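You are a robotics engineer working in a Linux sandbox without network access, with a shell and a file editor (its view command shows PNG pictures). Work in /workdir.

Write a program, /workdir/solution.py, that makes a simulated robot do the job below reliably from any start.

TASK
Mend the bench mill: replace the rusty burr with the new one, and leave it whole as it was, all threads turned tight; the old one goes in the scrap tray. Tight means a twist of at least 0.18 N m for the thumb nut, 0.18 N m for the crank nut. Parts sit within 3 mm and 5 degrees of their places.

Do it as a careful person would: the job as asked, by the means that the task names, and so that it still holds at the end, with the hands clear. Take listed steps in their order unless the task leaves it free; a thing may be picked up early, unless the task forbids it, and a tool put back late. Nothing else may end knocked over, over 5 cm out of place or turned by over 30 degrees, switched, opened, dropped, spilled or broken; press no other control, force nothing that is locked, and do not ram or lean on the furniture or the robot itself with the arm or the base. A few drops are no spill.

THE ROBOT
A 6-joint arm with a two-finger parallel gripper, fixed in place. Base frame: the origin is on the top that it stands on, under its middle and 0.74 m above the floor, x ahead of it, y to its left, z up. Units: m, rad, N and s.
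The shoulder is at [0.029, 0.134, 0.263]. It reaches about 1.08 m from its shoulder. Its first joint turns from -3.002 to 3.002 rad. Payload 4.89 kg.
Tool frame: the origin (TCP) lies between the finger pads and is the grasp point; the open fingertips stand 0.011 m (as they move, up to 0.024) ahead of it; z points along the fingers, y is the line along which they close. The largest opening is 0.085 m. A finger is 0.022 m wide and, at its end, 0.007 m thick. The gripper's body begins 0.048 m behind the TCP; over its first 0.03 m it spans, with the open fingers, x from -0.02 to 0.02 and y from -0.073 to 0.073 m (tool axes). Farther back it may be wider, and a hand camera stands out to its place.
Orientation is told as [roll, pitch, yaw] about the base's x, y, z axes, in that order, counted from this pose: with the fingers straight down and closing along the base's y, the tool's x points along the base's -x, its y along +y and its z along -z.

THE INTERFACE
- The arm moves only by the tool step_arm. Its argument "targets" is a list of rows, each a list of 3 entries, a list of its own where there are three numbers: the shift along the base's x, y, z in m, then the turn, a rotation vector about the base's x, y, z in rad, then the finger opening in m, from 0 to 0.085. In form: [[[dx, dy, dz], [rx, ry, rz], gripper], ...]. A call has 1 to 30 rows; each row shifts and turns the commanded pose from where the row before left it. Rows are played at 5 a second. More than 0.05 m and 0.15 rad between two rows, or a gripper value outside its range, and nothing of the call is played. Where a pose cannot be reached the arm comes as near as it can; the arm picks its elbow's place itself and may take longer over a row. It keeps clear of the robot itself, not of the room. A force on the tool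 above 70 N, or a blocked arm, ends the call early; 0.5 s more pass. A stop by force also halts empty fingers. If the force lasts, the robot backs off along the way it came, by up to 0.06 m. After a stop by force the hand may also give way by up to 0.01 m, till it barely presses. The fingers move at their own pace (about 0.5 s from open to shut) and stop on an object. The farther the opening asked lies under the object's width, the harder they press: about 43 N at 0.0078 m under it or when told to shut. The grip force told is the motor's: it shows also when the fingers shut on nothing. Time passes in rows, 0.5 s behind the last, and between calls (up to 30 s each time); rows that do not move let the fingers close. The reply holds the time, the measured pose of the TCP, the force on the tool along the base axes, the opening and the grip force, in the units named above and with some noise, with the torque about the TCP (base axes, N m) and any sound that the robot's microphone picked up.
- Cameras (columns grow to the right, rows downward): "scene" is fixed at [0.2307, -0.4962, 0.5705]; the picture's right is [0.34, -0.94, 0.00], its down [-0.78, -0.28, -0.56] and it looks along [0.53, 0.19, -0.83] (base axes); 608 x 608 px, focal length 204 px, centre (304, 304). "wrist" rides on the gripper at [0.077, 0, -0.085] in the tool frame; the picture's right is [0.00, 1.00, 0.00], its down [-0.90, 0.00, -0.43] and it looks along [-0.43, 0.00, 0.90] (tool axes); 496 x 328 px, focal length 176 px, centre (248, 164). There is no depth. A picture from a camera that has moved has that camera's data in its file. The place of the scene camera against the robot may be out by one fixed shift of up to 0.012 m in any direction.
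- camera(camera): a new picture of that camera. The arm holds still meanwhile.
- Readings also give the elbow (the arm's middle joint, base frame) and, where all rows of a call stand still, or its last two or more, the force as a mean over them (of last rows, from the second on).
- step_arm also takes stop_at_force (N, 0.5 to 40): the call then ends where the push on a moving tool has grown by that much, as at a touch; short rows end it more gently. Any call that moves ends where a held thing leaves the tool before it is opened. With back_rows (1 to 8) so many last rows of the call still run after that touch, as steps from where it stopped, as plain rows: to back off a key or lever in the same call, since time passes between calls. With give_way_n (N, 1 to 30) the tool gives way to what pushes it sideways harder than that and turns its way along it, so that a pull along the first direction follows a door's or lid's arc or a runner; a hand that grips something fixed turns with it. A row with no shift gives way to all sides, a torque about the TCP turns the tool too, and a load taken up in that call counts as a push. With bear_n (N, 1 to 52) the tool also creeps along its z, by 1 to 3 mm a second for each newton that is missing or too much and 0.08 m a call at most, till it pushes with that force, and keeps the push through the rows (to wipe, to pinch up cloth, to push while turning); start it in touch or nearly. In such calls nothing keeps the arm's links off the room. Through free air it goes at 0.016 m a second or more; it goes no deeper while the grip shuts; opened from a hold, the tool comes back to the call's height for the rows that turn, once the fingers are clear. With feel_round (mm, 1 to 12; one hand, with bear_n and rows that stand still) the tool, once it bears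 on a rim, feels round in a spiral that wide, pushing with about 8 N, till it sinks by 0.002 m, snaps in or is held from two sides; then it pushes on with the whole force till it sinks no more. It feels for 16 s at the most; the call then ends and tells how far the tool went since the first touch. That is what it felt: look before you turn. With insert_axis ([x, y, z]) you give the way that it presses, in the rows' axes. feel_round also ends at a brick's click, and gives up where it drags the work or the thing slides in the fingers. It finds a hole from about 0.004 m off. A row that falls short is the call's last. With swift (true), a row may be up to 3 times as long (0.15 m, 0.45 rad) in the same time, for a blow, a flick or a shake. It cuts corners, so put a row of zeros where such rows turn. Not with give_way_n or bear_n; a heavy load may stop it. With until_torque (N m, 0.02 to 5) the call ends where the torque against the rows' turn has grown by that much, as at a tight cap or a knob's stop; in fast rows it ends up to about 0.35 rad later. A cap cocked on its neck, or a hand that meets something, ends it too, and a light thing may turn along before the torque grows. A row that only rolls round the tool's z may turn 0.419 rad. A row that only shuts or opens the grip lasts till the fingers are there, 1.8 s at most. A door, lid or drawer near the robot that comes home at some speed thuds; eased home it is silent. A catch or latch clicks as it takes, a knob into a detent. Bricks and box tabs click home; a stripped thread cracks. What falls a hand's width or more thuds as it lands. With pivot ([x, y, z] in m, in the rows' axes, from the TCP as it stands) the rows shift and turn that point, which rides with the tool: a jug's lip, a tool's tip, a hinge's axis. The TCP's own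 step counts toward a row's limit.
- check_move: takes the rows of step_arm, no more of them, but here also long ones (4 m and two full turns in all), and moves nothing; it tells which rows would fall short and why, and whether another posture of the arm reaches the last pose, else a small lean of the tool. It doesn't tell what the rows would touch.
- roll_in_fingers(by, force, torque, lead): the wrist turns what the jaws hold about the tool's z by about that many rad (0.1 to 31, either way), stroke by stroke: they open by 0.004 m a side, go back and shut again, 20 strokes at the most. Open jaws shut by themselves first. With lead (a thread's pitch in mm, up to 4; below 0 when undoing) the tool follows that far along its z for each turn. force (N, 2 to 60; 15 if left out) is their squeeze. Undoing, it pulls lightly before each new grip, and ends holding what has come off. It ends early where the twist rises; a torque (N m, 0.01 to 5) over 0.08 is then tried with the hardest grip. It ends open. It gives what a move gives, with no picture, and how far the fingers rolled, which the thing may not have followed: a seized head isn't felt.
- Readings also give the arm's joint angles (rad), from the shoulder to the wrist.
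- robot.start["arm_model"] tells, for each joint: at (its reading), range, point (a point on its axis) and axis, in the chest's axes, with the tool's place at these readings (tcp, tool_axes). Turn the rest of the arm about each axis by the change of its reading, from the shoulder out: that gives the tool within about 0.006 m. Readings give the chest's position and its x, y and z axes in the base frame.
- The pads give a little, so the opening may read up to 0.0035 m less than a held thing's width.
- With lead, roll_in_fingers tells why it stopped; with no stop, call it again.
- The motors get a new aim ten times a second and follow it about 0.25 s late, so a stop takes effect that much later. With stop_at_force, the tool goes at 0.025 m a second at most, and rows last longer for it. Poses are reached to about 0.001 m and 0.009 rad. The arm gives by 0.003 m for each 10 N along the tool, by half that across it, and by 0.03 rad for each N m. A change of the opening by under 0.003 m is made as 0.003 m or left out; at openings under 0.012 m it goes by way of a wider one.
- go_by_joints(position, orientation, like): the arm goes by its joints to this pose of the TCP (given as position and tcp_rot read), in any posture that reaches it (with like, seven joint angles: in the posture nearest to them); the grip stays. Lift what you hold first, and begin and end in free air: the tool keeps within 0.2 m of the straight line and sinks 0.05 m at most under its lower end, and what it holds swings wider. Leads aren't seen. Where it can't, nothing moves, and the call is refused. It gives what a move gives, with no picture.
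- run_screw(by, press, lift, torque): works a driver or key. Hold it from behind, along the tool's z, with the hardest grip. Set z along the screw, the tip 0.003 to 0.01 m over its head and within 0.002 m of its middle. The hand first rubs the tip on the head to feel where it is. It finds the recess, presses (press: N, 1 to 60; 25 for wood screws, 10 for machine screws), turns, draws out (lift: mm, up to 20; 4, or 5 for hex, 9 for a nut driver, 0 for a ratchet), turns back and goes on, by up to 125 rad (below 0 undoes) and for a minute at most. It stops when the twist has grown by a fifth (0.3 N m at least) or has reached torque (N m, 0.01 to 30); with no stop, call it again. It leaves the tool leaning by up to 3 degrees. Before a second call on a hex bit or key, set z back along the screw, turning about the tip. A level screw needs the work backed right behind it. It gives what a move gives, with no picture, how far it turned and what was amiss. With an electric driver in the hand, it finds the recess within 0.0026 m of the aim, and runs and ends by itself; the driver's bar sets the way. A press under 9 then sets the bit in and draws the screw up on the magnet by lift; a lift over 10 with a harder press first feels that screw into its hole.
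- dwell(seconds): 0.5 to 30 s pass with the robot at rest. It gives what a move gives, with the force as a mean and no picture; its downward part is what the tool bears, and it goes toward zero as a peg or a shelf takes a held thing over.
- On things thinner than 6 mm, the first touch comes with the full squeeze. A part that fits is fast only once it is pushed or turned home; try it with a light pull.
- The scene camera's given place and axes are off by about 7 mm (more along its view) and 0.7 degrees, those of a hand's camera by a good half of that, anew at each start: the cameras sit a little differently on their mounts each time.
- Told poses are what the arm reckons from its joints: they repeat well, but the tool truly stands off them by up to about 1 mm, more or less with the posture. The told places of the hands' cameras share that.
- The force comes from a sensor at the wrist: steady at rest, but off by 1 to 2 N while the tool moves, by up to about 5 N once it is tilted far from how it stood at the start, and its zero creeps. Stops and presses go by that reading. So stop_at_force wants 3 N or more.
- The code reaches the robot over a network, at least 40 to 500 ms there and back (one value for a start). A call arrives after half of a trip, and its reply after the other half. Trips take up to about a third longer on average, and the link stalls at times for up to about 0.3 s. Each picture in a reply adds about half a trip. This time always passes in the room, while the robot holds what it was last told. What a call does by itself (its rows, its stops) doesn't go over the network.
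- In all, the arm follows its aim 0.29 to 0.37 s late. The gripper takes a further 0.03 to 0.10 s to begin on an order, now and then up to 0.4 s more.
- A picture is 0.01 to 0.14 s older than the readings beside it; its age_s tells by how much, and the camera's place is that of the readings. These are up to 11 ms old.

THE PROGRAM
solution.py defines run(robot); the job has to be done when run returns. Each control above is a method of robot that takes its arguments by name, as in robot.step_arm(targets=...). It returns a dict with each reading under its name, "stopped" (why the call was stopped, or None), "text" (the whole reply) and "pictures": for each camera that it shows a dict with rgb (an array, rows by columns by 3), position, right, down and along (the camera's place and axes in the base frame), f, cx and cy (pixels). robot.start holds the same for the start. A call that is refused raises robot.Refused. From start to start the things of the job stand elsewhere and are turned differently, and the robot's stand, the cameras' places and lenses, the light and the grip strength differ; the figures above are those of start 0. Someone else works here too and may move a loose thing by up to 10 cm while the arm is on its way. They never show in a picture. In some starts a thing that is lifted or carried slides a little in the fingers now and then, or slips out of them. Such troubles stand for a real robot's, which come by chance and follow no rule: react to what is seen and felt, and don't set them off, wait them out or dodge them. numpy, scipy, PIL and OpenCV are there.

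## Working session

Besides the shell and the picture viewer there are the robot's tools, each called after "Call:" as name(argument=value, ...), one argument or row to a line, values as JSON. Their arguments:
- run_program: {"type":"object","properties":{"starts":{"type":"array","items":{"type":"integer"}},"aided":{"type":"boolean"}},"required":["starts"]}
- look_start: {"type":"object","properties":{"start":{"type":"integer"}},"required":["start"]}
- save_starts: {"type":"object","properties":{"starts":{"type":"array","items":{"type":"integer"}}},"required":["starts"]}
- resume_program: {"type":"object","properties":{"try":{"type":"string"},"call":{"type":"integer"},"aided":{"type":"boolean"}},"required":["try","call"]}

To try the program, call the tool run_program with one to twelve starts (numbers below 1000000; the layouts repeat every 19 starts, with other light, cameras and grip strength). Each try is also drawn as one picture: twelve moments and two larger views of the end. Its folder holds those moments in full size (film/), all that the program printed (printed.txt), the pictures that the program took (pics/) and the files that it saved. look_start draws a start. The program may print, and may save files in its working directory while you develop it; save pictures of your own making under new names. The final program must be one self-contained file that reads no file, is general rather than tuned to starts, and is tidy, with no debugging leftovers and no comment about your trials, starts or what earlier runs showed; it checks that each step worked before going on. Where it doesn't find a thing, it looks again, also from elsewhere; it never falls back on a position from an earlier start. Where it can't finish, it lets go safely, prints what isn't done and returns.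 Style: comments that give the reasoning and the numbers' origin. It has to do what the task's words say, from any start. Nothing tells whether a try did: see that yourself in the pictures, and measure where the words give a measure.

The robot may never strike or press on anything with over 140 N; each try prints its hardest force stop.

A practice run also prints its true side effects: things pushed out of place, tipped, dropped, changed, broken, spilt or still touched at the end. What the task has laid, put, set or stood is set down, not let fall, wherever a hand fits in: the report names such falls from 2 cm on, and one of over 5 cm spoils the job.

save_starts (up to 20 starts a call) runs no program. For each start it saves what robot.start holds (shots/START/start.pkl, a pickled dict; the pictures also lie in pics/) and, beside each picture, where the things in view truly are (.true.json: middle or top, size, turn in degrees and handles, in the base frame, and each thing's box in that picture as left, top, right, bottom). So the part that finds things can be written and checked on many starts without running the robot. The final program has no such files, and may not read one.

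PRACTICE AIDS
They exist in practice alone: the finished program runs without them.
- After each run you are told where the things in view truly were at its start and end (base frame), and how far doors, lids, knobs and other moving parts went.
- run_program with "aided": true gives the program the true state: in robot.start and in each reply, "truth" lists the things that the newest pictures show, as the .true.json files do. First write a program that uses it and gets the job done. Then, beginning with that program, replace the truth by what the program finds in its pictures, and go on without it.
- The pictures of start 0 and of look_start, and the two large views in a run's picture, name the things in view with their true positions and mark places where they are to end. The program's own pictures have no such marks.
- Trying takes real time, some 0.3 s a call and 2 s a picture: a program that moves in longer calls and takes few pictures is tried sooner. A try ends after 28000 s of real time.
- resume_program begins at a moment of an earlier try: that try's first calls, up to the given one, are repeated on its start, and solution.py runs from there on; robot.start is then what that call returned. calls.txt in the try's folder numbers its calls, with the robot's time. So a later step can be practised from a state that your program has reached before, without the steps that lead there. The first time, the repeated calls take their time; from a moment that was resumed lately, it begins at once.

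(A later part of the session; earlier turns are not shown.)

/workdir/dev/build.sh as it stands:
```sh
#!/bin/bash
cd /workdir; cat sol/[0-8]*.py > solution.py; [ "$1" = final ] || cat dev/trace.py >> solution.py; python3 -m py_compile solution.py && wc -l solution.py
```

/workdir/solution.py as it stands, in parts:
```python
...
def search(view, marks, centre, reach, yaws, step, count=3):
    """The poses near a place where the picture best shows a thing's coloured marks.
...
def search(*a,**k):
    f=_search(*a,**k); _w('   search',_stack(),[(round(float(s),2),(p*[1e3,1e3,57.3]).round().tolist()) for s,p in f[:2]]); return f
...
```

```bash
cd /workdir && sed -n 1,440p sol/40_job.py
```

```text
# ---------------------------------------------------------------- the job

SURVEY = 0.45           # from this height a picture takes in a whole table
HOVER = 0.25            # the fingertips clear the crank's knob (0.191) by 35 mm
REACH = 0.78            # so far out from its first joint the arm still gets up to SURVEY
NEAR = 0.28             # nearer in than this, the hand meets the arm's own shoulder
LEAN = 0.63             # the spindle stands 80 mm over the burr, so only a leaning palm gets past it
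PITCH = 0.00125         # of all three threads
PADS = 15000            # N/m: how far the pads and the wrist give beyond what the TCP's reading shows
TIGHT = 0.3             # N m: 0.18 is asked; the rest covers the wrist sensor's error of about 0.03


def relative(pose, frame):
    """A pose as seen from another."""
    return np.append(placed(pose[:2] - frame[:2], (0, 0, -frame[2])), wrap(pose[2] - frame[2]))


def gap(a, b):
    """How far a point 70 mm out on a thing moves between two poses, at the most."""
    return np.linalg.norm(a[:2] - b[:2]) + 0.07 * abs(wrap(a[2] - b[2]))


class Job:
    def __init__(self, robot):
        self.arm = Arm(robot)
        # The fingertips reach 24 mm past the TCP; `above` keeps them 2 to 3 mm over a part's foot.
        # A nut can rest on its head's and neck's edges, on its head's side, or upside down.
        nut = dict(width=0.025, above=0.0265, tilts=(50, 90, 180), handle=(0, 0, 0.011))
        self.crank_nut = Part("crank nut", CRANK_NUT, nut_marks("dark"), (0, 0, 0.166), stroke=1.5 * np.pi,
                              start=0.1733, **nut)
        self.crank = Part("crank", CRANK, CRANK_MARKS, (0, 0, 0.154), 0.023, 0.0265, (0, KNOB, 0.023),
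                          facing=-np.pi / 2, tilts=(86, -86))
        # Beside the hopper's bowl the fingers have room for a quarter turn.
        self.thumb_nuts = [Part("thumb nut", THUMB_NUT, nut_marks("brass"), (u, 0, 0.104), stroke=np.pi / 2,
                                start=0.1103, **nut) for u in (STUD, -STUD)]
        # On its side the hopper rests on its rim and its plate's long edge.
        self.hopper = Part("hopper", HOPPER, HOPPER_MARKS, (0, 0, 0.098), 0.076, 0.049, (0, 0, 0.036),
                           facing=0.0, tilts=(74, -74), hinge=np.pi / 2)
        burr = dict(seat=(0, 0, 0.076), width=0.05, above=0.032, handle=(0, 0, 0.011), lean=LEAN, tilts=(90, 180))
        self.old_burr = Part("rusty burr", BURR, RUST_MARKS, **burr)
        self.new_burr = Part("new burr", BURR, BURR_MARKS, **burr)
        self.new_burr.where = "lost"
        self.stack = [self.crank_nut, self.crank, *self.thumb_nuts, self.hopper]
        self.parts = self.stack + [self.old_burr, self.new_burr]
        self.mill = self.bench = self.tray = self.burr_yaw = None
        self.crowded = False    # whether something tall stands within the shoulder's sweep
        self.blocked = []       # places and tool yaws at which the hand met something on its way down
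        self.swept = self.arm.swing(self.arm.position)      # the farthest that the first joint has turned right

    # ------------------------------------------------------------ what stands where

    def held(self):
        return next((part for part in self.parts if part.where == "hand"), None)

    def mill_solids(self, measured=()):
        """The mill as it stands now. Its body's edges are measured, and those of the parts named."""
        solids = POSTS + BODY
        for part in self.parts:
            if part.where == "mill":
                solids = [solid.moved(part.seat, measured=part in measured) for solid in part.solids] + solids
        return sorted(solids, key=lambda solid: -solid.top)

    def mill_marks(self):
        marks = list(DECK_MARKS)
        for part in (self.hopper, self.crank):
            if part.where == "mill":
                marks += [(colour, points + part.seat) for colour, points in part.marks]
        return marks if len(marks) > 1 else marks + BARE_MARKS

    def heights(self, margin, mill=True, but=None):
        things = [(part.solids, part.pose) for part in self.parts if part.where == "table" and part is not but]
        return self.bench.heights(things + [(self.mill_solids(), self.mill)] * mill, margin)

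    def floor_at(self, place):
        """The height of what a thing at this place would lie on; the mill's narrow foot does not count."""
        tops = [solid.top for solid in self.mill_solids() if solid is not BODY[1] and solid.covers(relative(place, self.mill))]
        return max(tops, default=TRAY.top * TRAY.covers(relative(place, self.tray)))

    def hemmed_in(self, place):
        """Whether the robot itself, or something high within the hand's half-width, stands by a place."""
        return np.linalg.norm(place[:2] - self.arm.pivot) < NEAR or self.heights(0.075)[self.bench.cells(place)] > 0.05

    def headroom(self, heights, position, yaw, lean, opening):
        """How far the hand could sink from this pose before it meets something."""
        points = from_tool(np.vstack(hand_shape(opening)), position, attitude(yaw, lean))
        return np.min(points[:, 2] - heights[self.bench.cells(points)])

    def overswing(self, place, yaw=0.0, lean=0.0):
        """How much farther the first joint turns for this pose than the thumb nuts need anyway.

        The shoulder sticks out to the arm's left and sweeps the table behind it as the arm turns right.
        Reaching out past the mill tips the upper arm forward, which counts like 1 rad of turn for each m.
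        """
        arm = self.arm
        needed = min(arm.swing(placed(nut.seat, self.mill)) for nut in self.thumb_nuts)
        beyond = np.linalg.norm(place[..., :2] - arm.pivot, axis=-1) - np.linalg.norm(self.mill[:2] - arm.pivot)
        return self.crowded * np.maximum(needed - arm.swing(place, yaw, lean) + np.maximum(beyond, 0), 0)

    # ------------------------------------------------------------ getting about

    def lose(self, part, how):
        part.slipped = part.where == "hand"
        part.where, part.pose = "lost", np.append(self.arm.position[:2], self.arm.yaw - part.turn)
        part.stand()
        raise Trouble(f"the {part.name} {how}")

    def balk(self, why):
        self.blocked.append((self.arm.aim[:2], self.arm.yaw))
        raise Trouble(why)

    def check_hold(self):
        part = self.held()
        if part and self.arm.width < part.least - 0.001:
            self.lose(part, "slipped out of the fingers")

    def go(self, *stations):
        # Where the shoulder sweeps new ground it goes slowly, so that a brush does not become a knock.
        swing = self.arm.swing(*stations[-1])
        stopped = self.arm.move(*stations, pace=0.012 if swing < self.swept - 0.01 else 0.045)
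        self.swept = min(self.swept, swing)
        self.check_hold()
        if stopped or np.linalg.norm(self.arm.position - stations[-1][0]) > 0.005:
            self.arm.resync()
            raise Trouble("the arm did not get to where it was sent")

    def go_height(self, z):
        self.go((np.append(self.arm.aim[:2], z), self.arm.yaw, self.arm.lean))

    def feel_to(self, z, force=4):
        touched = self.arm.feel_to(z, force)
        self.check_hold()
        return touched

    def clear_level(self, start, end):
        """The TCP's height that passes 15 mm over everything between two (x, y, yaw, lean)."""
        if not self.bench:
            return 0.0
        heights, part, level = self.heights(0.02), self.held(), 0.0
        for x, y, yaw, lean in np.linspace(start, end, 30):
            level = max(level, -self.headroom(heights, np.array([x, y, 0]), yaw, lean, WIDE))
            for solid in part.solids if part else ():
                under = heights[self.bench.cells(placed(solid.corners, (x, y, yaw - part.turn)))]
                level = max(level, under.max() + part.above)
        return level + 0.015

    def travel(self, place, z, yaw, lean=0.0):
        """Up, across and down."""
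        arm = self.arm
        level = max(self.clear_level((*arm.aim[:2], arm.yaw, arm.lean), (*place[:2], yaw, lean)),
                    min(max(z, arm.aim[2]), CRUISE))
        stations = [(np.append(arm.aim[:2], max(arm.aim[2], level)), arm.yaw, arm.lean),
                    (np.append(place[:2], max(z, level)), yaw, lean), (np.append(place[:2], z), yaw, lean)]
        wary = z < level - 0.005 and self.bench and self.bench.overhung(place)
        # The arm lags its aim, so a station is repeated to keep it from cutting that corner.
        self.go(*[station for station in stations[:2 if wary else 3] for _ in range(2)])
        if wary and self.feel_to(z, 5):
            self.balk("the hand met something on its way down")

    def look_at(self, place, z, side=0.0):
        """A picture of a place, taken from its left as the arm sees it, or from so much farther round."""
        bearing = np.arctan2(*(place[:2] - self.arm.pivot)[::-1]) + np.pi / 2 + side
        out = place[:2] + 0.3 * z * heading(bearing) - self.arm.pivot
        stand = self.arm.pivot + out * min(1, REACH / np.linalg.norm(out))
        if not self.held():
            self.arm.grip = WIDE
        self.travel(stand, z, self.arm.wound(bearing + np.pi, stand))
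        return self.arm.look()

    def lookouts(self, place):
        """Pictures of a place from ever more sides, each with how far round it to search."""
        for z, side, reach in ((0.3, 0, 0.16), (0.3, -1.3, 0.16), (SURVEY, 0, 0.5), (SURVEY, -1.3, 0.5), (SURVEY, 1.3, 0.5)):
            try:
                yield self.look_at(place, z, side), reach
            except Trouble:
                self.check_hold()

    # ------------------------------------------------------------ looking

    def spot_mill(self, view, near, reach):
        for score, pose in search(view, self.mill_marks(), near, reach, np.radians(np.arange(0, 360, 5)), 0.004):
            if self.mill is not None and self.crank.where != "mill":        # then both ends look alike
                pose[2] = self.mill[2] + wrap(pose[2] - self.mill[2], np.pi)
            pose, agreement = fit([view], self.mill_solids([self.hopper]), pose)
            if score > 0.55 and agreement > 0.5:
                return pose
        return None

    def survey(self):
        """Find the mill, calibrate the hand camera on it, and map the table round it."""
        arm, views = self.arm, []
        arm.grip = WIDE
        for bearing in (0.0, -0.7, 0.7, -1.4, 1.4):
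            stand = arm.pivot + 0.52 * heading(bearing)
            self.travel(stand, SURVEY, bearing)
            views.append(arm.look())
            self.mill = self.spot_mill(views[-1], stand, 0.55)
            if self.mill is not None:
                break
        else:
            raise Trouble("the mill is nowhere to be seen")
        # A look back from 45 degrees farther round shows what slopes away behind tall things.
        stand = placed(self.mill[:2] - arm.pivot, (*arm.pivot, np.pi / 4))
        self.travel(stand, SURVEY, arm.wound(np.arctan2(*(self.mill[:2] - stand)[::-1]), stand))
        views.append(arm.look())
        first = arm.wound(self.mill[2], self.mill, np.pi / 2) - 0.75 * np.pi
        self.travel(self.mill, SURVEY, first)
        close = [arm.look()]
        pose = self.spot_mill(close[0], self.mill, 0.15)
        if pose is None:
            raise Trouble("the mill is not where it seemed to be")
        self.travel(pose, HOVER, first)
        for quarter in range(4):
            if quarter:
                arm.play(arm.roll(np.pi / 2, WIDE) + [(STILL, STILL, WIDE)])
            close.append(arm.look())
        arm.mount[:] = 0
        # An error of the camera's seat can put two opposite views 20 px apart.
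        self.mill, agreement = fit(close, self.mill_solids([self.hopper]), pose, np.geomspace(20, 1.2, 13), True)
        if agreement < 0.7:
            raise Trouble("the pictures of the mill do not agree")
        bench = Bench(views, close, self.mill[:2])
        views += close
        bench.forget(BODY[1], self.mill)
        bench.bare &= ~bench.footprint(disc(NEAR, 0.0, 0.0), (*arm.pivot, 0.0))
        self.tray = search_all(views, TRAY_MARKS, self.mill, TRAY_YAWS)[1]
        # The white cup's wall mirrors the green top; only its mouth stands out.
        score, pose = search_all(views, CUP_MARKS, self.mill, [0])
        if score > 0.85:
            bench.fixed = bench.heights([([CUP], pose)], 0.0)
        self.bench = bench
        self.crowded = bench.fixed[bench.cells(lattice([0.24, 0.29], span(-0.2, 0.1), [0])[:, :2] + arm.pivot)].max() > 0.1
        # A true burr is a ring in the same place from every side.
        self.new_burr.pose = self.mill.copy()
        rings = [found for view in views for found in search(view, BURR_MARKS, self.mill, 0.6, [0], 0.002, 1)]
        rings = [(score, pose) for score, pose in rings if score > 0.75]
        if rings:
            self.new_burr.pose = max(rings, key=lambda ring: sum(s for s, p in rings if gap(p, ring[1]) < 0.015))[1]
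            self.new_burr.where = "table"
            bench.forget(BURR[1], self.new_burr.pose)

    def sightings(self, part, view, near, reach, level):
        """Scores and poses where a picture has the colours of a part at that level, and nothing else is known to be."""
        half = 90 if part is self.hopper else 180       # its ends look alike, so it keeps the nearer yaw
        yaws = part.pose[2] + np.radians(np.arange(-half, half, 5)) if part.long else [0]
        others = [other for other in self.parts if other.where == "table" and other is not part]
        marks = [(colour, points + level * UP) for colour, points in part.marks]
        return [(score, pose) for score, pose in search(view, marks, near, reach, yaws, 0.002, 10)
                if score > 0.65 and self.bench.is_open(pose) and self.floor_at(pose) < level + 0.005
                and all(np.linalg.norm(pose[:2] - other.pose[:2]) > 0.015 for other in others)]

    def spot(self, part, view):
        """The pose of a part that stands upright on the table near where it was last seen, or None."""
        for pose in [part.pose] + [pose for _, pose in self.sightings(part, view, part.pose, 0.15, 0.0)[:3]]:
            pose, agreement = best_fit([view], part.solids, around(pose, 0.003), (4, 3, 2, 1.5))
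            if agreement > 0.72:
                return pose
        return None

    def circle_over(self, place, z):
        """Pictures of a place from three sides; none if the hand cannot get there."""
        arm, views = self.arm, []
        yaws = arm.swing(place) + np.radians([-120, 0, 120])
        z = max(z, self.clear_level((*place[:2], yaws[0], 0), (*place[:2], yaws[-1], 0)))
        try:
            for yaw in yaws if arm.reaches(np.append(place[:2], z), yaws[1], 0.0) else ():
                self.travel(place, z, yaw)
                views.append(arm.look())
        except Trouble:     # other places are still worth a look
            return []
        return views

    def examine(self, part, place):
        """An (agreement, tilt, prop, pose) for each way that a stray may lie at a place."""
        floor, readings = self.floor_at(place), []
        views = self.circle_over(place, floor + part.length + 0.055)       # the fingers clear it even on its end

        def colours(tilt, level):
            part.lie(tilt)
            return [pose for view in views for _, pose in self.sightings(part, view, place, 0.04, level)[:1]]

        for tilt in part.tilts:
            found = colours(tilt, floor)
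            if found and not part.long:
                # A blob's errors cancel over the three sides, but it does not tell which way a nut points.
                found = [np.mean(found, 0) + turn * UP for turn in np.radians(np.arange(0, 360 if part.on_side else 1, 30))]
            if found:
                guesses = np.vstack([around(pose, 0.002) for pose in found])
                pose, agreement = best_fit(views, raised(part.solids, floor), guesses, (5, 3, 2, 1.5))
                if abs(self.floor_at(pose) - floor) < 0.005:
                    readings.append((agreement, tilt, 0.0, pose))
        # Leaning on something, it fits no model; but at its true height its colours lie in one place from all sides.
        # A long part may lie across the mill; a nut's colours could be taken for the mill's own.
        for level in np.arange(floor, 0.15 if part.long else 0.04, 0.008):
            found = colours(0.0, level)
            spread = np.ptp(found, axis=0)[:2].max() if len(found) == 3 else np.inf
            if spread < 0.025:      # this ranks as a poor fit; of like heights, the lower gives the safer grip
                pose = np.append(np.mean(found, 0)[:2], np.median(found, 0)[2])
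                readings.append((0.6 - spread - 0.1 * (level - floor), 0.0, max(level - self.floor_at(pose), 0), pose))
        part.stand()
        return readings

    def candidates(self, part):
        """Places where a stray may lie, each once: on the table, aslant, or on the deck, hopper plate or bowl."""
        tried = []
        for view, reach in self.lookouts(part.pose.copy()):
            found = []
            for tilt in part.tilts:
                part.lie(tilt)
                seen = self.sightings(part, view, part.pose, reach, 0.0)
                for level in (0.04, 0.076, 0.104, 0.14):
                    seen += [(score, pose) for score, pose in self.sightings(part, view, self.mill, 0.2, level)
                             if part.long or self.floor_at(pose) > level - 0.005]
                doubt = 0.3 * (part.on_side and not part.long)      # a mere blob says less than a shape
                found += [(score - doubt, pose) for score, pose in seen]
            part.stand()
            count = len(tried)
            for _, place in sorted(found, key=lambda sighting: -sighting[0]):
                if len(tried) < count + 3 and all(np.linalg.norm(place[:2] - old[:2]) > 0.02 for old in tried):
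                    tried.append(place)
                    yield place

    def find(self, part):
        """Set a stray part's pose and tilt. False if no way of lying fits well, as when it leans on something."""
        readings, sure = [], []
        part.stand()
        for place in self.candidates(part):
            readings += self.examine(part, place)
            # Upright is the one reading that lets the job go on, so it needs the most proof.
            sure = [reading for reading in readings if reading[0] > (0.62 if reading[1] else 0.75)]
            if sure:
                break
        agreement, tilt, prop, pose = max(sure or readings, key=lambda reading: reading[0], default=(0, 0, 0, None))
        # By the time that a slip stops the hand, it has gone on by up to 60 mm.
        over_post = part.mill is not None and np.linalg.norm(part.pose[:2] - placed(part.seat, self.mill)[:2]) < 0.06
        if sure or agreement > 0.55 and not (over_post and part.slipped):
            part.pose = pose
            part.lie(tilt, prop)
            return bool(sure)
        if over_post:
            part.where = "mill"
            raise Trouble(f"the {part.name} lies nowhere loose, so it has dropped onto its post")
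        raise Trouble(f"the {part.name} is nowhere to be seen")

    def find_mill(self):
        for view, reach in self.lookouts(self.mill.copy()):
            pose = self.spot_mill(view, self.mill, reach)
            if pose is not None:
                self.mill = pose
                return
        raise Trouble("the mill is nowhere to be seen")

    def find_tray(self):
        for view, reach in self.lookouts(self.tray.copy()):
            score, pose = search(view, TRAY_MARKS, self.tray, reach, TRAY_YAWS, 0.004, 1)[0]
            if score > 0.75:
                self.tray = pose
                return view
        raise Trouble("the scrap tray is nowhere to be seen")

    def scrap_in_tray(self):
        """The rusty ring covers an eighth of the tray's floor or more, however it lies."""
        view = self.find_tray()
        rust = view.maps["copper"] * (1 - view.maps["red"])
        return np.mean(view.sample(rust, view.project(placed(TRAY_FLOOR, self.tray))[None]) > 0.5) > 0.05

    def see_between_fingers(self, part, guess, foot):
        """A part's pose as the gripping hand sees it."""
        pose, agreement = best_fit([self.arm.look()], raised(part.solids, foot), around(guess, 0.003), (7, 5, 3, 2, 1.5))
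        if agreement < 0.45 or np.linalg.norm(pose[:2] - guess[:2]) > 0.007:
            raise Trouble(f"the {part.name} is not between the fingers as it should be")
        if not part.long:
            pose[2] = guess[2]
        return pose

    # ------------------------------------------------------------ choosing grips and places

    def grip_point(self, part, place, yaw, foot=0.0):
        return np.append(place[:2] + part.aside * np.sin(part.lean) * heading(yaw), foot + part.above)

    def clearance(self, part, heights, place, yaw, foot=0.0):
        """The open hand's headroom at a part there."""
        return self.headroom(heights, self.grip_point(part, place, yaw, foot), yaw, part.lean, part.open)

    def cramped(self, part, heights, place, yaw):
        """Whether this is a nut that leaves the fingers no room to turn and grip it crosswise."""
        turns = (np.pi / 4, np.pi / 2) if part.stroke and not (part.tilt or part.lean) else ()
        return any(self.clearance(part, heights, place, yaw + turn) < -0.008 for turn in turns)

    def choose_grip(self, part, pose, foot=0.0, mill=True):
        """The tool's yaw for a grip: clear of other things, and with the least swing of the shoulder.

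        A stray may be taken from any side, by an upright or a leaning hand; the part keeps that lean.
        The map errs on the high side, so as a last resort the hand may go by feel into what it shows as filled.
        """
        arm, options = self.arm, []
        if part.long and not part.stray:
            yaws = [arm.wound(pose[2] + part.facing + half, pose) for half in (0, np.pi)]
        else:       # the last joint turns 175 degrees each way, and a nut's crosswise grip takes 90 of them
            yaws = arm.swing(pose) + np.radians(np.arange(-160, 61 if part.stroke and not part.stray else 161, 10))
        across = pose[2] + part.hinge * part.on_side        # the firm grip on what lies on its side, and on the hopper
        maps = {margin: self.heights(margin, mill, but=part) for margin in (0.03, 0.02, 0.01, 0.005, 0.0)}
        blocked = np.array([yaw for place, yaw in self.blocked if np.linalg.norm(place - pose[:2]) < 0.03])
        for lean in (0.0, LEAN / 2, -LEAN / 2, LEAN) if part.stray else (part.lean,):
            part.lean = lean
            for yaw in yaws:
                point = self.grip_point(part, pose, yaw, foot)
                if lean and not self.wrist_clear(maps[0.0], point, yaw, lean):
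                    continue
                cost = (self.overswing(pose, yaw, lean) + 0.02 * abs(yaw - arm.yaw) + 0.2 * abs(lean)
                        + 0.5 * (part.on_side or part is self.hopper) * abs(np.sin(yaw - across))
                        + np.sum(np.cos(yaw - blocked) ** 2))
                for margin, heights in maps.items():
                    overlap = -min(self.clearance(part, heights, pose, yaw, foot) + 0.002, 0)
                    tight = not part.stray and self.cramped(part, heights, pose, yaw) or not self.wrist_clear(heights, point, yaw, lean)
                    if overlap < 0.04:
                        options.append((cost + 50 * overlap + 0.5 * tight - 5 * margin, yaw, lean))
        for yaw, lean in dict.fromkeys(option[1:] for option in sorted(options)):
            part.lean = lean
            if arm.reaches(self.grip_point(part, pose, yaw, foot), yaw, lean):
                return yaw
        raise Trouble(f"the hand has no room at the {part.name}")

    def wrist_clear(self, heights, position, yaw, lean):
        points = self.arm.wrist_underside(position, yaw, lean)
        return np.all(points[:, 2] > heights[self.bench.cells(points)])

    def tipping_poses(self, part, pose, heights):
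        """Two tool poses, to grip a tipped part and to set it down up to a quarter turn nearer upright, or None.

        The hand leans by 50 degrees to one side and 40 to the other, where its camera comes near the table.
        """
        arm, height = self.arm, part.handle_height
        turn = min(abs(part.tilt), np.pi / 2)
        leans = 0.55 * turn, -0.45 * turn
        # The fingertips end just past the handle, shifted so that their lower corner clears the table.
        past = height / 4
        corner = height - past * np.cos(leans[0]) - 0.011 * np.sin(leans[0])
        offset = [min(corner - 0.0015, 0) / np.sin(leans[0]), 0, finger_tip(part.width) - past]
        yaws = [pose[2] + part.hinge + np.pi * (part.tilt < 0)] if part.on_side else np.radians(np.arange(0, 360, 15))
```

```bash
cd /workdir && sed -n 441,900p sol/40_job.py
```

```text
        yaws = [arm.wound(yaw, pose) for yaw in yaws]
        for yaw in sorted(yaws, key=lambda yaw: max(self.overswing(pose, yaw, lean) for lean in leans)):
            poses = [(np.append(pose[:2], z) + attitude(yaw, lean).apply(offset), yaw, lean)
                     for z, lean in zip((height, max(height, 0.013)), leans)]
            if (all(self.wrist_clear(heights, *end) and self.headroom(heights, *end, part.open) > -0.004 for end in poses)
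                    and all(arm.reaches(*end) for end in poses)):
                return poses
        return None

    def free_spot(self, part):
        """A bare place nearby for the held part, with room to take it up again, and the tool's yaw there."""
        arm, bench = self.arm, self.bench
        heights = self.heights(0.02)
        room = bench.depth(bench.bare & (heights == 0))
        places = bench.places[room[bench.cells(bench.places)] > 0.03]
        places = places[np.linalg.norm(places - arm.pivot, axis=1) < REACH + 0.09]       # lower down it reaches farther
        if self.new_burr.where == "table":      # the leaning hand needs more room round that
            places = places[np.linalg.norm(places - self.new_burr.pose[:2], axis=1) > 0.14]
        # Near the table's edge, a part that slips would be lost.
        cost = (np.linalg.norm(places - arm.aim[:2], axis=1) + 3 * self.overswing(places) + 1.5 * bench.overhung(places)
                + 2 * np.maximum(0.14 - bench.to_edge[bench.cells(places)], 0))
        corners = np.vstack([solid.corners for solid in part.solids])
        spare = 0.04 if part.stray and part is self.crank else 0.015        # its next grip is at its other end
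        for place in places[np.argsort(cost)]:
            yaws = arm.swing(place) + np.radians(np.arange(-120, 61 if part.stroke and not part.tilt else 121, 30))
            for yaw in sorted(yaws, key=lambda yaw: abs(yaw - arm.yaw) + 9 * self.overswing(place, yaw, part.lean)):
                pose = np.append(place, yaw - part.turn)
                if (room[bench.cells(placed(corners, pose))].min() > spare
                        and self.clearance(part, heights, place, yaw) > -0.008 and not self.cramped(part, heights, place, yaw)
                        and self.wrist_clear(heights, self.grip_point(part, place, yaw), yaw, part.lean)
                        and (not part.tilt or self.tipping_poses(part, pose, heights))
                        and arm.reaches(self.grip_point(part, place, yaw), yaw, part.lean)):
                    return place, yaw
        raise Trouble(f"there is no room to put the {part.name} down")

    # ------------------------------------------------------------ picking up and setting down

    def grasp(self, part):
        self.arm.jaws(part.shut)
        if not part.least <= self.arm.width <= part.most:
            self.lose(part, "is not where the fingers shut")

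    def lower_fingers(self, part, foot):
        """Down round a part by feel, in case it has been moved since it was seen."""
        slack = 0.012 if part.stray else 0.003      # resting on the mill's foot, 10 mm up, they still get a grip
        if self.feel_to(foot + part.above) and self.arm.position[2] > foot + part.above + slack:
            self.balk(f"the fingers met something on the way down to the {part.name}")

    def take(self, part, yaw, floor=0.0):
        """Grip a part that lies at its known pose."""
        self.arm.grip = part.open
        point = self.grip_point(part, part.pose, yaw, floor)
        self.travel(point, point[2] + 0.05, yaw, part.lean)
        part.where = "lost"     # unless the grip succeeds
        self.lower_fingers(part, floor)
        self.grasp(part)
        part.where, part.turn = "hand", self.arm.yaw - part.pose[2]

    def pick(self, part):
        """Take up a part from the table, after a close look at where it is now."""
        arm = self.arm
        for _ in range(4):
            self.retrieve(part)
            yaw = self.choose_grip(part, part.pose)
            arm.grip = WIDE if part.lean else min(part.open + 0.01, WIDE)
            self.travel(self.grip_point(part, part.pose, yaw), part.above + 0.06, yaw, part.lean)
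            expected, pose = part.pose, self.spot(part, arm.look())
            part.pose = expected if pose is None else pose
            turned = wrap(part.pose[2] + part.facing - yaw, np.pi) if part.long else 0.0
            if pose is None or np.linalg.norm(pose[:2] - expected[:2]) > 0.008:
                part.where = "lost"
            if part.where == "lost" or abs(turned) > 0.15:
                continue
            self.take(part, yaw + turned)
            if not self.cramped(part, self.heights(0.0), pose, yaw):
                break
            self.park(part)
        else:
            raise Trouble(f"the {part.name} does not stay in its place")
        if part.stroke:     # flat pads centre a thing one way only, so a nut is gripped crosswise too
            arm.play([(STILL, STILL, part.open)] + arm.roll(np.pi / 2, part.open))
            self.grasp(part)

    def set_down(self, part, place, yaw, floor=0.0):
        """Lower the held part until it rests, and only then let go."""
        arm = self.arm
        point = self.grip_point(part, place, yaw, floor)
        self.travel(point, point[2] + 0.045, yaw, part.lean)
        # A part that was taken up aslant is pressed level. Any may have slid by up to the pads' overlap with it.
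        if not self.feel_to(floor, 12 if part.prop else 3) or arm.position[2] > point[2] + 0.018:
            self.bench.places = self.bench.places[np.linalg.norm(self.bench.places - place[:2], axis=1) > 0.06]
            self.balk(f"the place for the {part.name} is not clear")
        arm.jaws(part.open)
        part.pose = np.append(place[:2], arm.yaw - part.turn)
        part.rest()
        self.go_height(point[2] + 0.05)

    def park(self, part):
        self.set_down(part, *self.free_spot(part))

    def tip_over(self, part, first, last):
        """Grip a tipped part with the hand leaning one way, and set it down leaning the other."""
        arm, lift = self.arm, 0.04 * UP
        arm.grip = part.open
        self.travel(first[0], first[0][2] + lift[2], *first[1:])
        self.feel_to(first[0][2])
        self.grasp(part)
        self.go((first[0] + lift, *first[1:]), (last[0] + lift, *last[1:]))
        self.feel_to(0.01, 3)
        arm.jaws(part.open)
        self.go_height(arm.aim[2] + lift[2])

    def retrieve(self, part):
        """Get a lost part to stand upright on the table, with room for its usual grip."""
        for _ in range(8):
            if part.where != "lost":
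                return
            sure, floor = self.find(part), self.floor_at(part.pose)
            poses = sure and part.tilt and not floor and self.tipping_poses(part, part.pose, self.heights(0.01))
            if poses:
                self.tip_over(part, *poses)
            elif not sure or part.tilt or floor or self.hemmed_in(part.axis_pose()):
                self.take(part, self.choose_grip(part, part.pose, floor), floor)
                if self.feel_to(self.arm.aim[2] + 0.02, 14):
                    part.where = "lost"
                    self.balk("what the fingers hold does not come up")
                self.park(part)
            else:
                part.rest()
        raise Trouble(f"the {part.name} does not stay upright")

    # ------------------------------------------------------------ work at the mill

    def seat_yaw(self, part):
        """The tool's yaw at a part's seat; for a nut, the middle of its strokes."""
        if part.lean:
            if self.burr_yaw is None:
                self.burr_yaw = self.choose_grip(part, self.mill, part.seat[2], mill=False) - self.mill[2]
            return self.arm.wound(self.mill[2] + self.burr_yaw, self.mill)
        period = np.pi / 4 if part is self.crank_nut else np.pi     # the nuts have eight flats
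        return self.arm.wound(self.mill[2] + (part.facing or 0.0), placed(part.seat, self.mill), period)

    def hover(self, part):
        """Measure the mill from over a part's seat, with an empty hand.

        The same view serves when the part comes off and goes on, so its errors cancel.
        """
        arm = self.arm
        for _ in range(4):
            yaw = self.seat_yaw(part)
            arm.grip = WIDE
            self.travel(placed(part.seat, self.mill), HOVER, yaw, part.lean)
            pose, agreement = fit([arm.look()], self.mill_solids(), self.mill, (4, 3, 2, 1.5))
            if agreement < 0.6:
                self.find_mill()
                continue
            moved, self.mill = gap(pose, self.mill), pose
            if moved < 0.006:
                if part.mill is None or gap(pose, part.mill) > 0.0008:      # less than that is noise
                    part.mill = pose
                return yaw
        raise Trouble("the mill does not stay in its place")

    def reach_in(self, part, yaw):
        """Put the open fingers round a part that sits on the mill."""
        self.arm.grip = part.open
        point = self.grip_point(part, placed(part.seat, part.mill), yaw)
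        self.go((np.append(point[:2], HOVER), yaw, part.lean))
        self.lower_fingers(part, part.seat[2])

    def lift_off(self, part):
        """Draw a part straight up off its post, stopping if it catches."""
        clear = (0.118 if part in self.thumb_nuts else 0.18) + part.above
        if self.feel_to(min(clear, self.arm.aim[2] + 0.03), 14):
            part.where = "mill"
            raise Trouble(f"the {part.name} does not come off")
        self.go_height(clear + 0.01)

    def feel_axis(self, nut, low):
        """Centre the hand on a nut: jaws that shut off-centre are pushed sideways."""
        arm = self.arm
        for _ in range(3):
            worst = 0.0
            for yaw in (low + np.pi / 2, low):
                arm.play([(STILL, STILL, nut.open)] + arm.roll(yaw - arm.yaw + 1e-6, nut.open))
                free = arm.force
                self.grasp(nut)
                closing = np.append(heading(yaw + np.pi / 2), 0)
                push = (arm.force - free) @ closing
                axis = arm.position + closing * push / PADS
                worst = max(worst, abs(push))
                arm.play([(STILL, STILL, nut.open), (closing * ((axis - arm.aim) @ closing), STILL, nut.open)])
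            if worst < 4:
                break
        nut.seat[:2] = relative(arm.aim, nut.mill)[:2]

    def regrip(self, nut, yaw, z):
        """Rows that open, turn back to a yaw at a height, and shut again."""
        arm, loose = self.arm, nut.width + 0.008
        return ([(STILL, STILL, loose), ((z - arm.aim[2]) * UP, STILL, loose)] + arm.roll(yaw - arm.yaw + 1e-6, loose)
                + [(STILL, STILL, loose), (STILL, STILL, nut.shut)])

    def on_thread(self, nut, zero):
        """Whether a gripped nut holds against a 3 mm lift, which then takes 5 to 8 N."""
        self.arm.play([(0.003 * UP, STILL, nut.shut)])
        return self.arm.force[2] - zero < -3

    def unscrew(self, nut, low):
        arm = self.arm
        zero, lead = arm.force[2], PITCH * nut.stroke / (2 * np.pi)
        for stroke in range(int(12 * 2 * np.pi / nut.stroke)):      # twelve turns would clear any stud
            z = min(nut.seat[2] + stroke * lead, nut.start + 0.002) + nut.above
            stopped = arm.play(self.regrip(nut, low, z) + [(lead / 2 * UP, STILL, nut.shut)]
                               + arm.roll(nut.stroke, nut.shut) + [(lead / 2 * UP, STILL, nut.shut)])
            if stopped or abs(arm.width - nut.width) > 0.004:
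                raise Trouble(f"the fingers lost the {nut.name}")
            if not self.on_thread(nut, zero) and not self.feel_to(arm.aim[2] + 0.006, 6):
                return
        raise Trouble(f"the {nut.name} does not come undone")

    def insert(self, part, point, yaw, foot):
        """Lower the held part at a point until its foot is at that height, feeling round if it catches."""
        arm, depth, slack = self.arm, foot + part.above, 0.002
        self.travel(point, arm.aim[2], yaw, part.lean)
        for offset in [np.zeros(2)] + [0.0012 * heading(yaw + turn) for turn in (0, np.pi, np.pi / 2, -np.pi / 2)]:
            if offset.any():
                self.go_height(arm.position[2] + 0.005)
                self.go((np.append(point[:2] + offset, arm.aim[2]), yaw, part.lean))
            if not self.feel_to(depth - 0.005) or arm.position[2] < depth - 0.004:
                break
            if arm.position[2] > depth + slack and not part.lean:
                arm.play([(STILL, STILL, part.shut)] * 3, bear_n=6, feel_round=3)
                self.check_hold()
            if abs(arm.position[2] - depth) <= slack:
                return
        raise Trouble(f"the {part.name} does not go home")

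    def screw_down(self, nut, high):
        """Run a nut down its thread until it resists, and tighten it."""
        arm = self.arm
        lead, foot, turns = PITCH * nut.stroke / (2 * np.pi), arm.aim[2] - nut.above, 0.0
        while turns < 10:
            engaged = nut.where == "mill"
            arm.play(self.regrip(nut, high, foot + nut.above)[:-1])
            zero_force, zero_twist = arm.force[2], arm.twist
            # Until the thread has taken, the nut is pressed down by 1 mm, about 3 N.
            stopped = arm.play([(STILL, STILL, nut.shut), (-(lead / 2 if engaged else 0.001) * UP, STILL, nut.shut)]
                               + arm.roll(-nut.stroke, nut.shut, 0.3), until_torque=0.1)
            if abs(arm.width - nut.width) > 0.004:
                self.check_hold()
                raise Trouble(f"the fingers lost the {nut.name}")
            turns += (high - arm.yaw) / (2 * np.pi)
            if stopped and self.tighten(nut, high, zero_twist):
                nut.where = "mill"
                if turns < 4:       # from the thread's start to the seat is over five turns
                    raise Trouble(f"the {nut.name} jams on its thread")
                return
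            if engaged:
                foot = max(foot - lead, nut.seat[2])
            elif self.on_thread(nut, zero_force):
                nut.where, turns = "mill", nut.stroke / (2 * np.pi)
            elif turns > 2.5:
                break
        raise Trouble(f"the {nut.name} does not run down its thread")

    def tighten(self, nut, high, zero):
        """Turn on in small steps; on its seat the twist grows by about 0.03 N m with each. True once tight."""
        arm = self.arm
        for _ in range(40):
            if arm.yaw < high - nut.stroke:
                arm.play(self.regrip(nut, high, nut.seat[2] + nut.above)[:-1])
                zero = arm.twist
                self.grasp(nut)
            arm.play([(STILL, -0.05 * UP, nut.shut)])
            if arm.twist - zero > TIGHT:
                arm.jaws(nut.shut)
                if arm.twist - zero > TIGHT - 0.04:     # a second reading rules out a chance peak
                    return True
        return False

    def release(self, part):
        self.arm.jaws(part.open)
        part.where = "mill"
        self.go_height(HOVER)

    # ------------------------------------------------------------ the steps

    def take_off(self, part):
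        """Get a part off the mill and onto the table; the rusty burr stays in the hand."""
        arm = self.arm
        if part.where == "mill":
            yaw = self.hover(part)
            if part.stroke:
                low = yaw - part.stroke / 2
                self.reach_in(part, low + np.pi / 2)
                self.feel_axis(part, low)
                self.unscrew(part, low)
            else:
                self.reach_in(part, yaw)
                if part.home is None and part is not self.crank:    # that sags once its nut is off
                    seat = np.append(placed(part.seat, part.mill)[:2], part.mill[2])
                    part.home = relative(self.see_between_fingers(part, seat, part.seat[2]), part.mill)
                self.grasp(part)
            part.where, part.turn = "hand", arm.yaw - part.mill[2]
            self.lift_off(part)
        if part.where == "hand" and part is not self.old_burr:
            self.park(part)
        self.retrieve(part)

    def scrap(self, burr):
        if self.scrap_in_tray() and burr.where in ("tray", "lost"):
            burr.where = "tray"
            return
        if burr.where == "tray":
            burr.where = "lost"
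        self.take_off(burr)
        if burr.where != "hand":
            self.pick(burr)
        self.set_down(burr, self.tray, self.choose_grip(burr, self.tray, 0.03), TRAY.top)
        burr.where = "tray"
        if not self.scrap_in_tray():
            raise Trouble("the rusty burr is not in the tray")

    def put_on(self, part):
        arm = self.arm
        self.take_off(part)     # a try that failed may have left it askew on the mill
        yaw = self.hover(part)
        self.pick(part)
        goal = np.append(placed(part.home[:2], part.mill), part.mill[2] + part.home[2])
        if part.long:
            yaw = arm.wound(goal[2] + part.turn, goal)
        self.travel(self.grip_point(part, goal, yaw), 0.195 + part.above, yaw, part.lean)
        seen = self.see_between_fingers(part, goal, arm.position[2] - part.above)
        point = arm.position[:2] + goal[:2] - seen[:2]
        yaw += wrap(arm.rotation.as_euler("xyz")[2] - arm.yaw) + wrap(goal[2] - seen[2])
        self.insert(part, point, yaw, part.seat[2])
        self.release(part)

    def screw_on(self, nut):
        arm = self.arm
        self.take_off(nut)      # after a failed try the thread is begun afresh
        high = self.hover(nut) + nut.stroke / 2
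        axis = placed(nut.seat, nut.mill)[:2]
        self.pick(nut)
        self.travel(axis, nut.start + nut.above + 0.022, high)
        seen = self.see_between_fingers(nut, np.append(axis, 0), arm.position[2] - nut.above)
        if np.linalg.norm(seen[:2] - arm.position[:2]) > 0.002:
            raise Trouble(f"the {nut.name} has slid off the hand's axis")
        self.insert(nut, axis, high, nut.start)
        if np.linalg.norm(arm.position[:2] - axis) > 0.0012:
            self.feel_axis(nut, high - np.pi / 2)
        self.screw_down(nut, high)
        self.release(nut)

    def crank_error(self):
        """How far the crank stands turned from where it was, seen along its arm."""
        self.hover(self.crank)
        guesses = self.crank.mill + np.radians([0, -5, 5, -10, 10])[:, None] * UP
        pose, _ = best_fit([self.arm.look()], raised(CRANK, self.crank.seat[2]), guesses, (4, 3, 2, 1.5))
        return wrap(pose[2] - self.crank.mill[2])

    def fit_crank(self):
        """Tightening drags the crank along, so it is set ahead by that much."""
        self.crank.home = np.append(self.crank_nut.seat[:2], np.radians(1.5))
        for attempt in range(5):
            if attempt:
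                self.persist(self.take_off, self.crank_nut)
            self.persist(self.put_on, self.crank)
            self.persist(self.screw_on, self.crank_nut)
            error = self.persist(self.crank_error)
            if abs(error) < np.radians(4):      # 5 degrees are allowed, and the picture may be off by one
                return
            self.crank.home[2] -= error / 3      # the drag varies from try to try
        raise Trouble("the crank does not stay in its old direction")

    def recover(self):
        """Get the hand up and empty, whatever state a step left it in."""
        arm, part = self.arm, self.held()
        if not part:
            arm.jaws(min(arm.width + 0.014, WIDE))
        if arm.aim[2] < HOVER - 0.005:
            self.feel_to(arm.aim[2] + 0.03, 15)
            self.go_height(max(arm.aim[2], HOVER))
        if part:
            self.park(part)

    def persist(self, step, *parts):
        """Try a step up to eight times. Each try starts from what is seen then."""
        for attempt in range(8):
            try:
                if attempt:
                    self.recover()
                return step(*parts)
            except (Trouble, self.arm.robot.Refused) as trouble:
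                print(f"Trouble: {trouble}.")
        raise Trouble("eight tries at a step failed")

    def strip(self):
        """Take the stack off. A part that is lost may lie under the hopper, so the rest comes off first."""
        for part in self.stack:
            try:
                self.persist(self.take_off, part)
            except Trouble:
                if part.where != "lost":
                    raise
        for part in self.stack:
            self.persist(self.take_off, part)

    def rebuild(self):
        self.persist(self.scrap, self.old_burr)
        self.new_burr.mill, self.new_burr.home = self.old_burr.mill, self.old_burr.home
        self.persist(self.put_on, self.new_burr)
        self.persist(self.put_on, self.hopper)
        for nut in self.thumb_nuts[::-1]:
            self.persist(self.screw_on, nut)
        self.fit_crank()
        self.persist(self.scrap, self.old_burr)     # a last look that it is still there

    def mend(self):
        self.persist(self.survey)
        self.strip()
        try:
            self.rebuild()
        except Trouble:     # something may have fallen into the works
            self.persist(self.recover)
            self.strip()
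            self.rebuild()

    def withdraw(self):
        """Leave the hand empty and high up, with the shoulder swung back from the table."""
        if self.held():
            self.recover()
        self.travel(self.arm.pivot + [0.52, 0], SURVEY, 0.0)

    def undone(self):
        wanted = [(part, "tray" if part is self.old_burr else "mill") for part in self.parts]
        return ", ".join(f"{part.name}: {part.where}, not {place}" for part, place in wanted if part.where != place)


def run(robot):
    job = Job(robot)
    try:
        job.mend()
        print("The mill has its new burr and is whole again; the rusty burr is in the tray.")
    except Trouble as trouble:
        print(f"The job is not done: {trouble}. {job.undone()}")
    try:
        job.persist(job.withdraw)
    except Trouble:
        print("The hand could not be taken clear.")
```

```bash
cd /workdir && python3 - <<'E'
import re
p='sol/40_job.py'
s=open(p).read()
s=s.replace("# N m: 0.18 is asked; the rest covers the wrist sensor's error of about 0.03","# N m: 0.18 is asked; the rest covers the wrist sensor's error and the pads' creep")
open(p,'w').write(s)
E
dev/build.sh final
python3 - <<'E'
import ast,collections,re
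src=open('/workdir/solution.py').read()
t=ast.parse(src)
defs=set();uses=collections.Counter()
for n in ast.walk(t):
    if isinstance(n,(ast.FunctionDef,ast.ClassDef)): defs.add(n.name)
    elif isinstance(n,ast.Name):
        if isinstance(n.ctx,ast.Store): defs.add(n.id)
        else: uses[n.id]+=1
    elif isinstance(n,ast.Attribute):
        if isinstance(n.ctx,ast.Store): defs.add(n.attr)
        else: uses[n.attr]+=1
print("unused:",[d for d in defs if not uses[d]])
# per function unused locals / args
for f in ast.walk(t):
    if isinstance(f,ast.FunctionDef):
        st={n.id for n in ast.walk(f) if isinstance(n,ast.Name) and isinstance(n.ctx,ast.Store)}|{a.arg for a in f.args.args}
        ld={n.id for n in ast.walk(f) if isinstance(n,ast.Name) and isinstance(n.ctx,ast.Load)}
        u=st-ld-{'_','self'}
        if u: print(f.name,u)
print(max(len(l) for l in src.splitlines()))
for i,l in enumerate(src.splitlines(),1):
    if re.search(r'truth|open\(|pickle|trial|debug|start \d|layout|runs?\b',l): print(i,l)
E
cat dev/sum.sh
```

```text
1509 solution.py
unused: ['__init__', 'run', '_']
colour_maps {'count'}
136
475     def is_open(self, place):
534         """The first joint's angle for a tool pose; the wrist runs 0.134 to the left of that joint."""
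868                 if score > 0.65 and self.bench.is_open(pose) and self.floor_at(pose) < level + 0.005
1323         raise Trouble(f"the {nut.name} does not run down its thread")
1499 def run(robot):
#!/bin/bash
# per-run digest: troubles, insert outcomes, tightening
for r in "$@"; do echo "--- $r"; python3 - "$r" <<'P'
import re,sys
L=open(f'/workdir/runs/{sys.argv[1]}/trace.txt').read().split('\n'); out=[]; step=None
def flush():
    if step: out.append(f"{step[0]}:{step[1]}"+(" "+" ".join(step[2]) if step[2] else ""))
for i,l in enumerate(L,1):
    if l.startswith('=='): flush(); step=[i,l[3:].replace('take_off','-').replace('put_on','+').replace('screw_on','+').replace(' ',''),[]]; continue
    if l.startswith('!!'): step[2].append(f'[{i}: {l[11:]}]')
    elif 'feel_round' in l: step[2].append('FR')
    elif 'go<insert' in l: step[2].append('RETRY')
    elif 'passed its limit' in l: step[2].append(f'FORCE@{i}')
    elif 'release<' in l:
        m=re.search(r'Mz (\S+)',L[i-2])
        if 'tighten' in L[i-2]: step[2].append('Mz'+m[1])
    elif 'fit crank_error' in l and 'fit crank_error' not in L[i]: pass
flush(); print(' | '.join(o for o in out if ' ' in o or o is out[-1]))
P
done
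```

```bash
cd /workdir && sed -i 's/    labels, count = ndimage.label(ndimage.binary_opening(top \& (slope < 0.045)))/    labels, _ = ndimage.label(ndimage.binary_opening(top \& (slope < 0.045)))/' sol/20_vision.py && dev/build.sh final && grep -n "ndimage.label\|^TIGHT" solution.py && tail -15 solution.py && cp -r sol sol_v5 && md5sum solution.py && ls runs | tail -5
```

```text
1509 solution.py
114:    labels, _ = ndimage.label(ndimage.binary_opening(top & (slope < 0.045)))
630:TIGHT = 0.3             # N m: 0.18 is asked; the rest covers the wrist sensor's error and the pads' creep
        wanted = [(part, "tray" if part is self.old_burr else "mill") for part in self.parts]
        return ", ".join(f"{part.name}: {part.where}, not {place}" for part, place in wanted if part.where != place)


def run(robot):
    job = Job(robot)
    try:
        job.mend()
        print("The mill has its new burr and is whole again; the rusty burr is in the tray.")
    except Trouble as trouble:
        print(f"The job is not done: {trouble}. {job.undone()}")
    try:
        job.persist(job.withdraw)
    except Trouble:
        print("The hand could not be taken clear.")
8a711245835f03b21519a4d67887e1e2  solution.py
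038_start203
038_start27
038_start8
039_start105
039_start207
```

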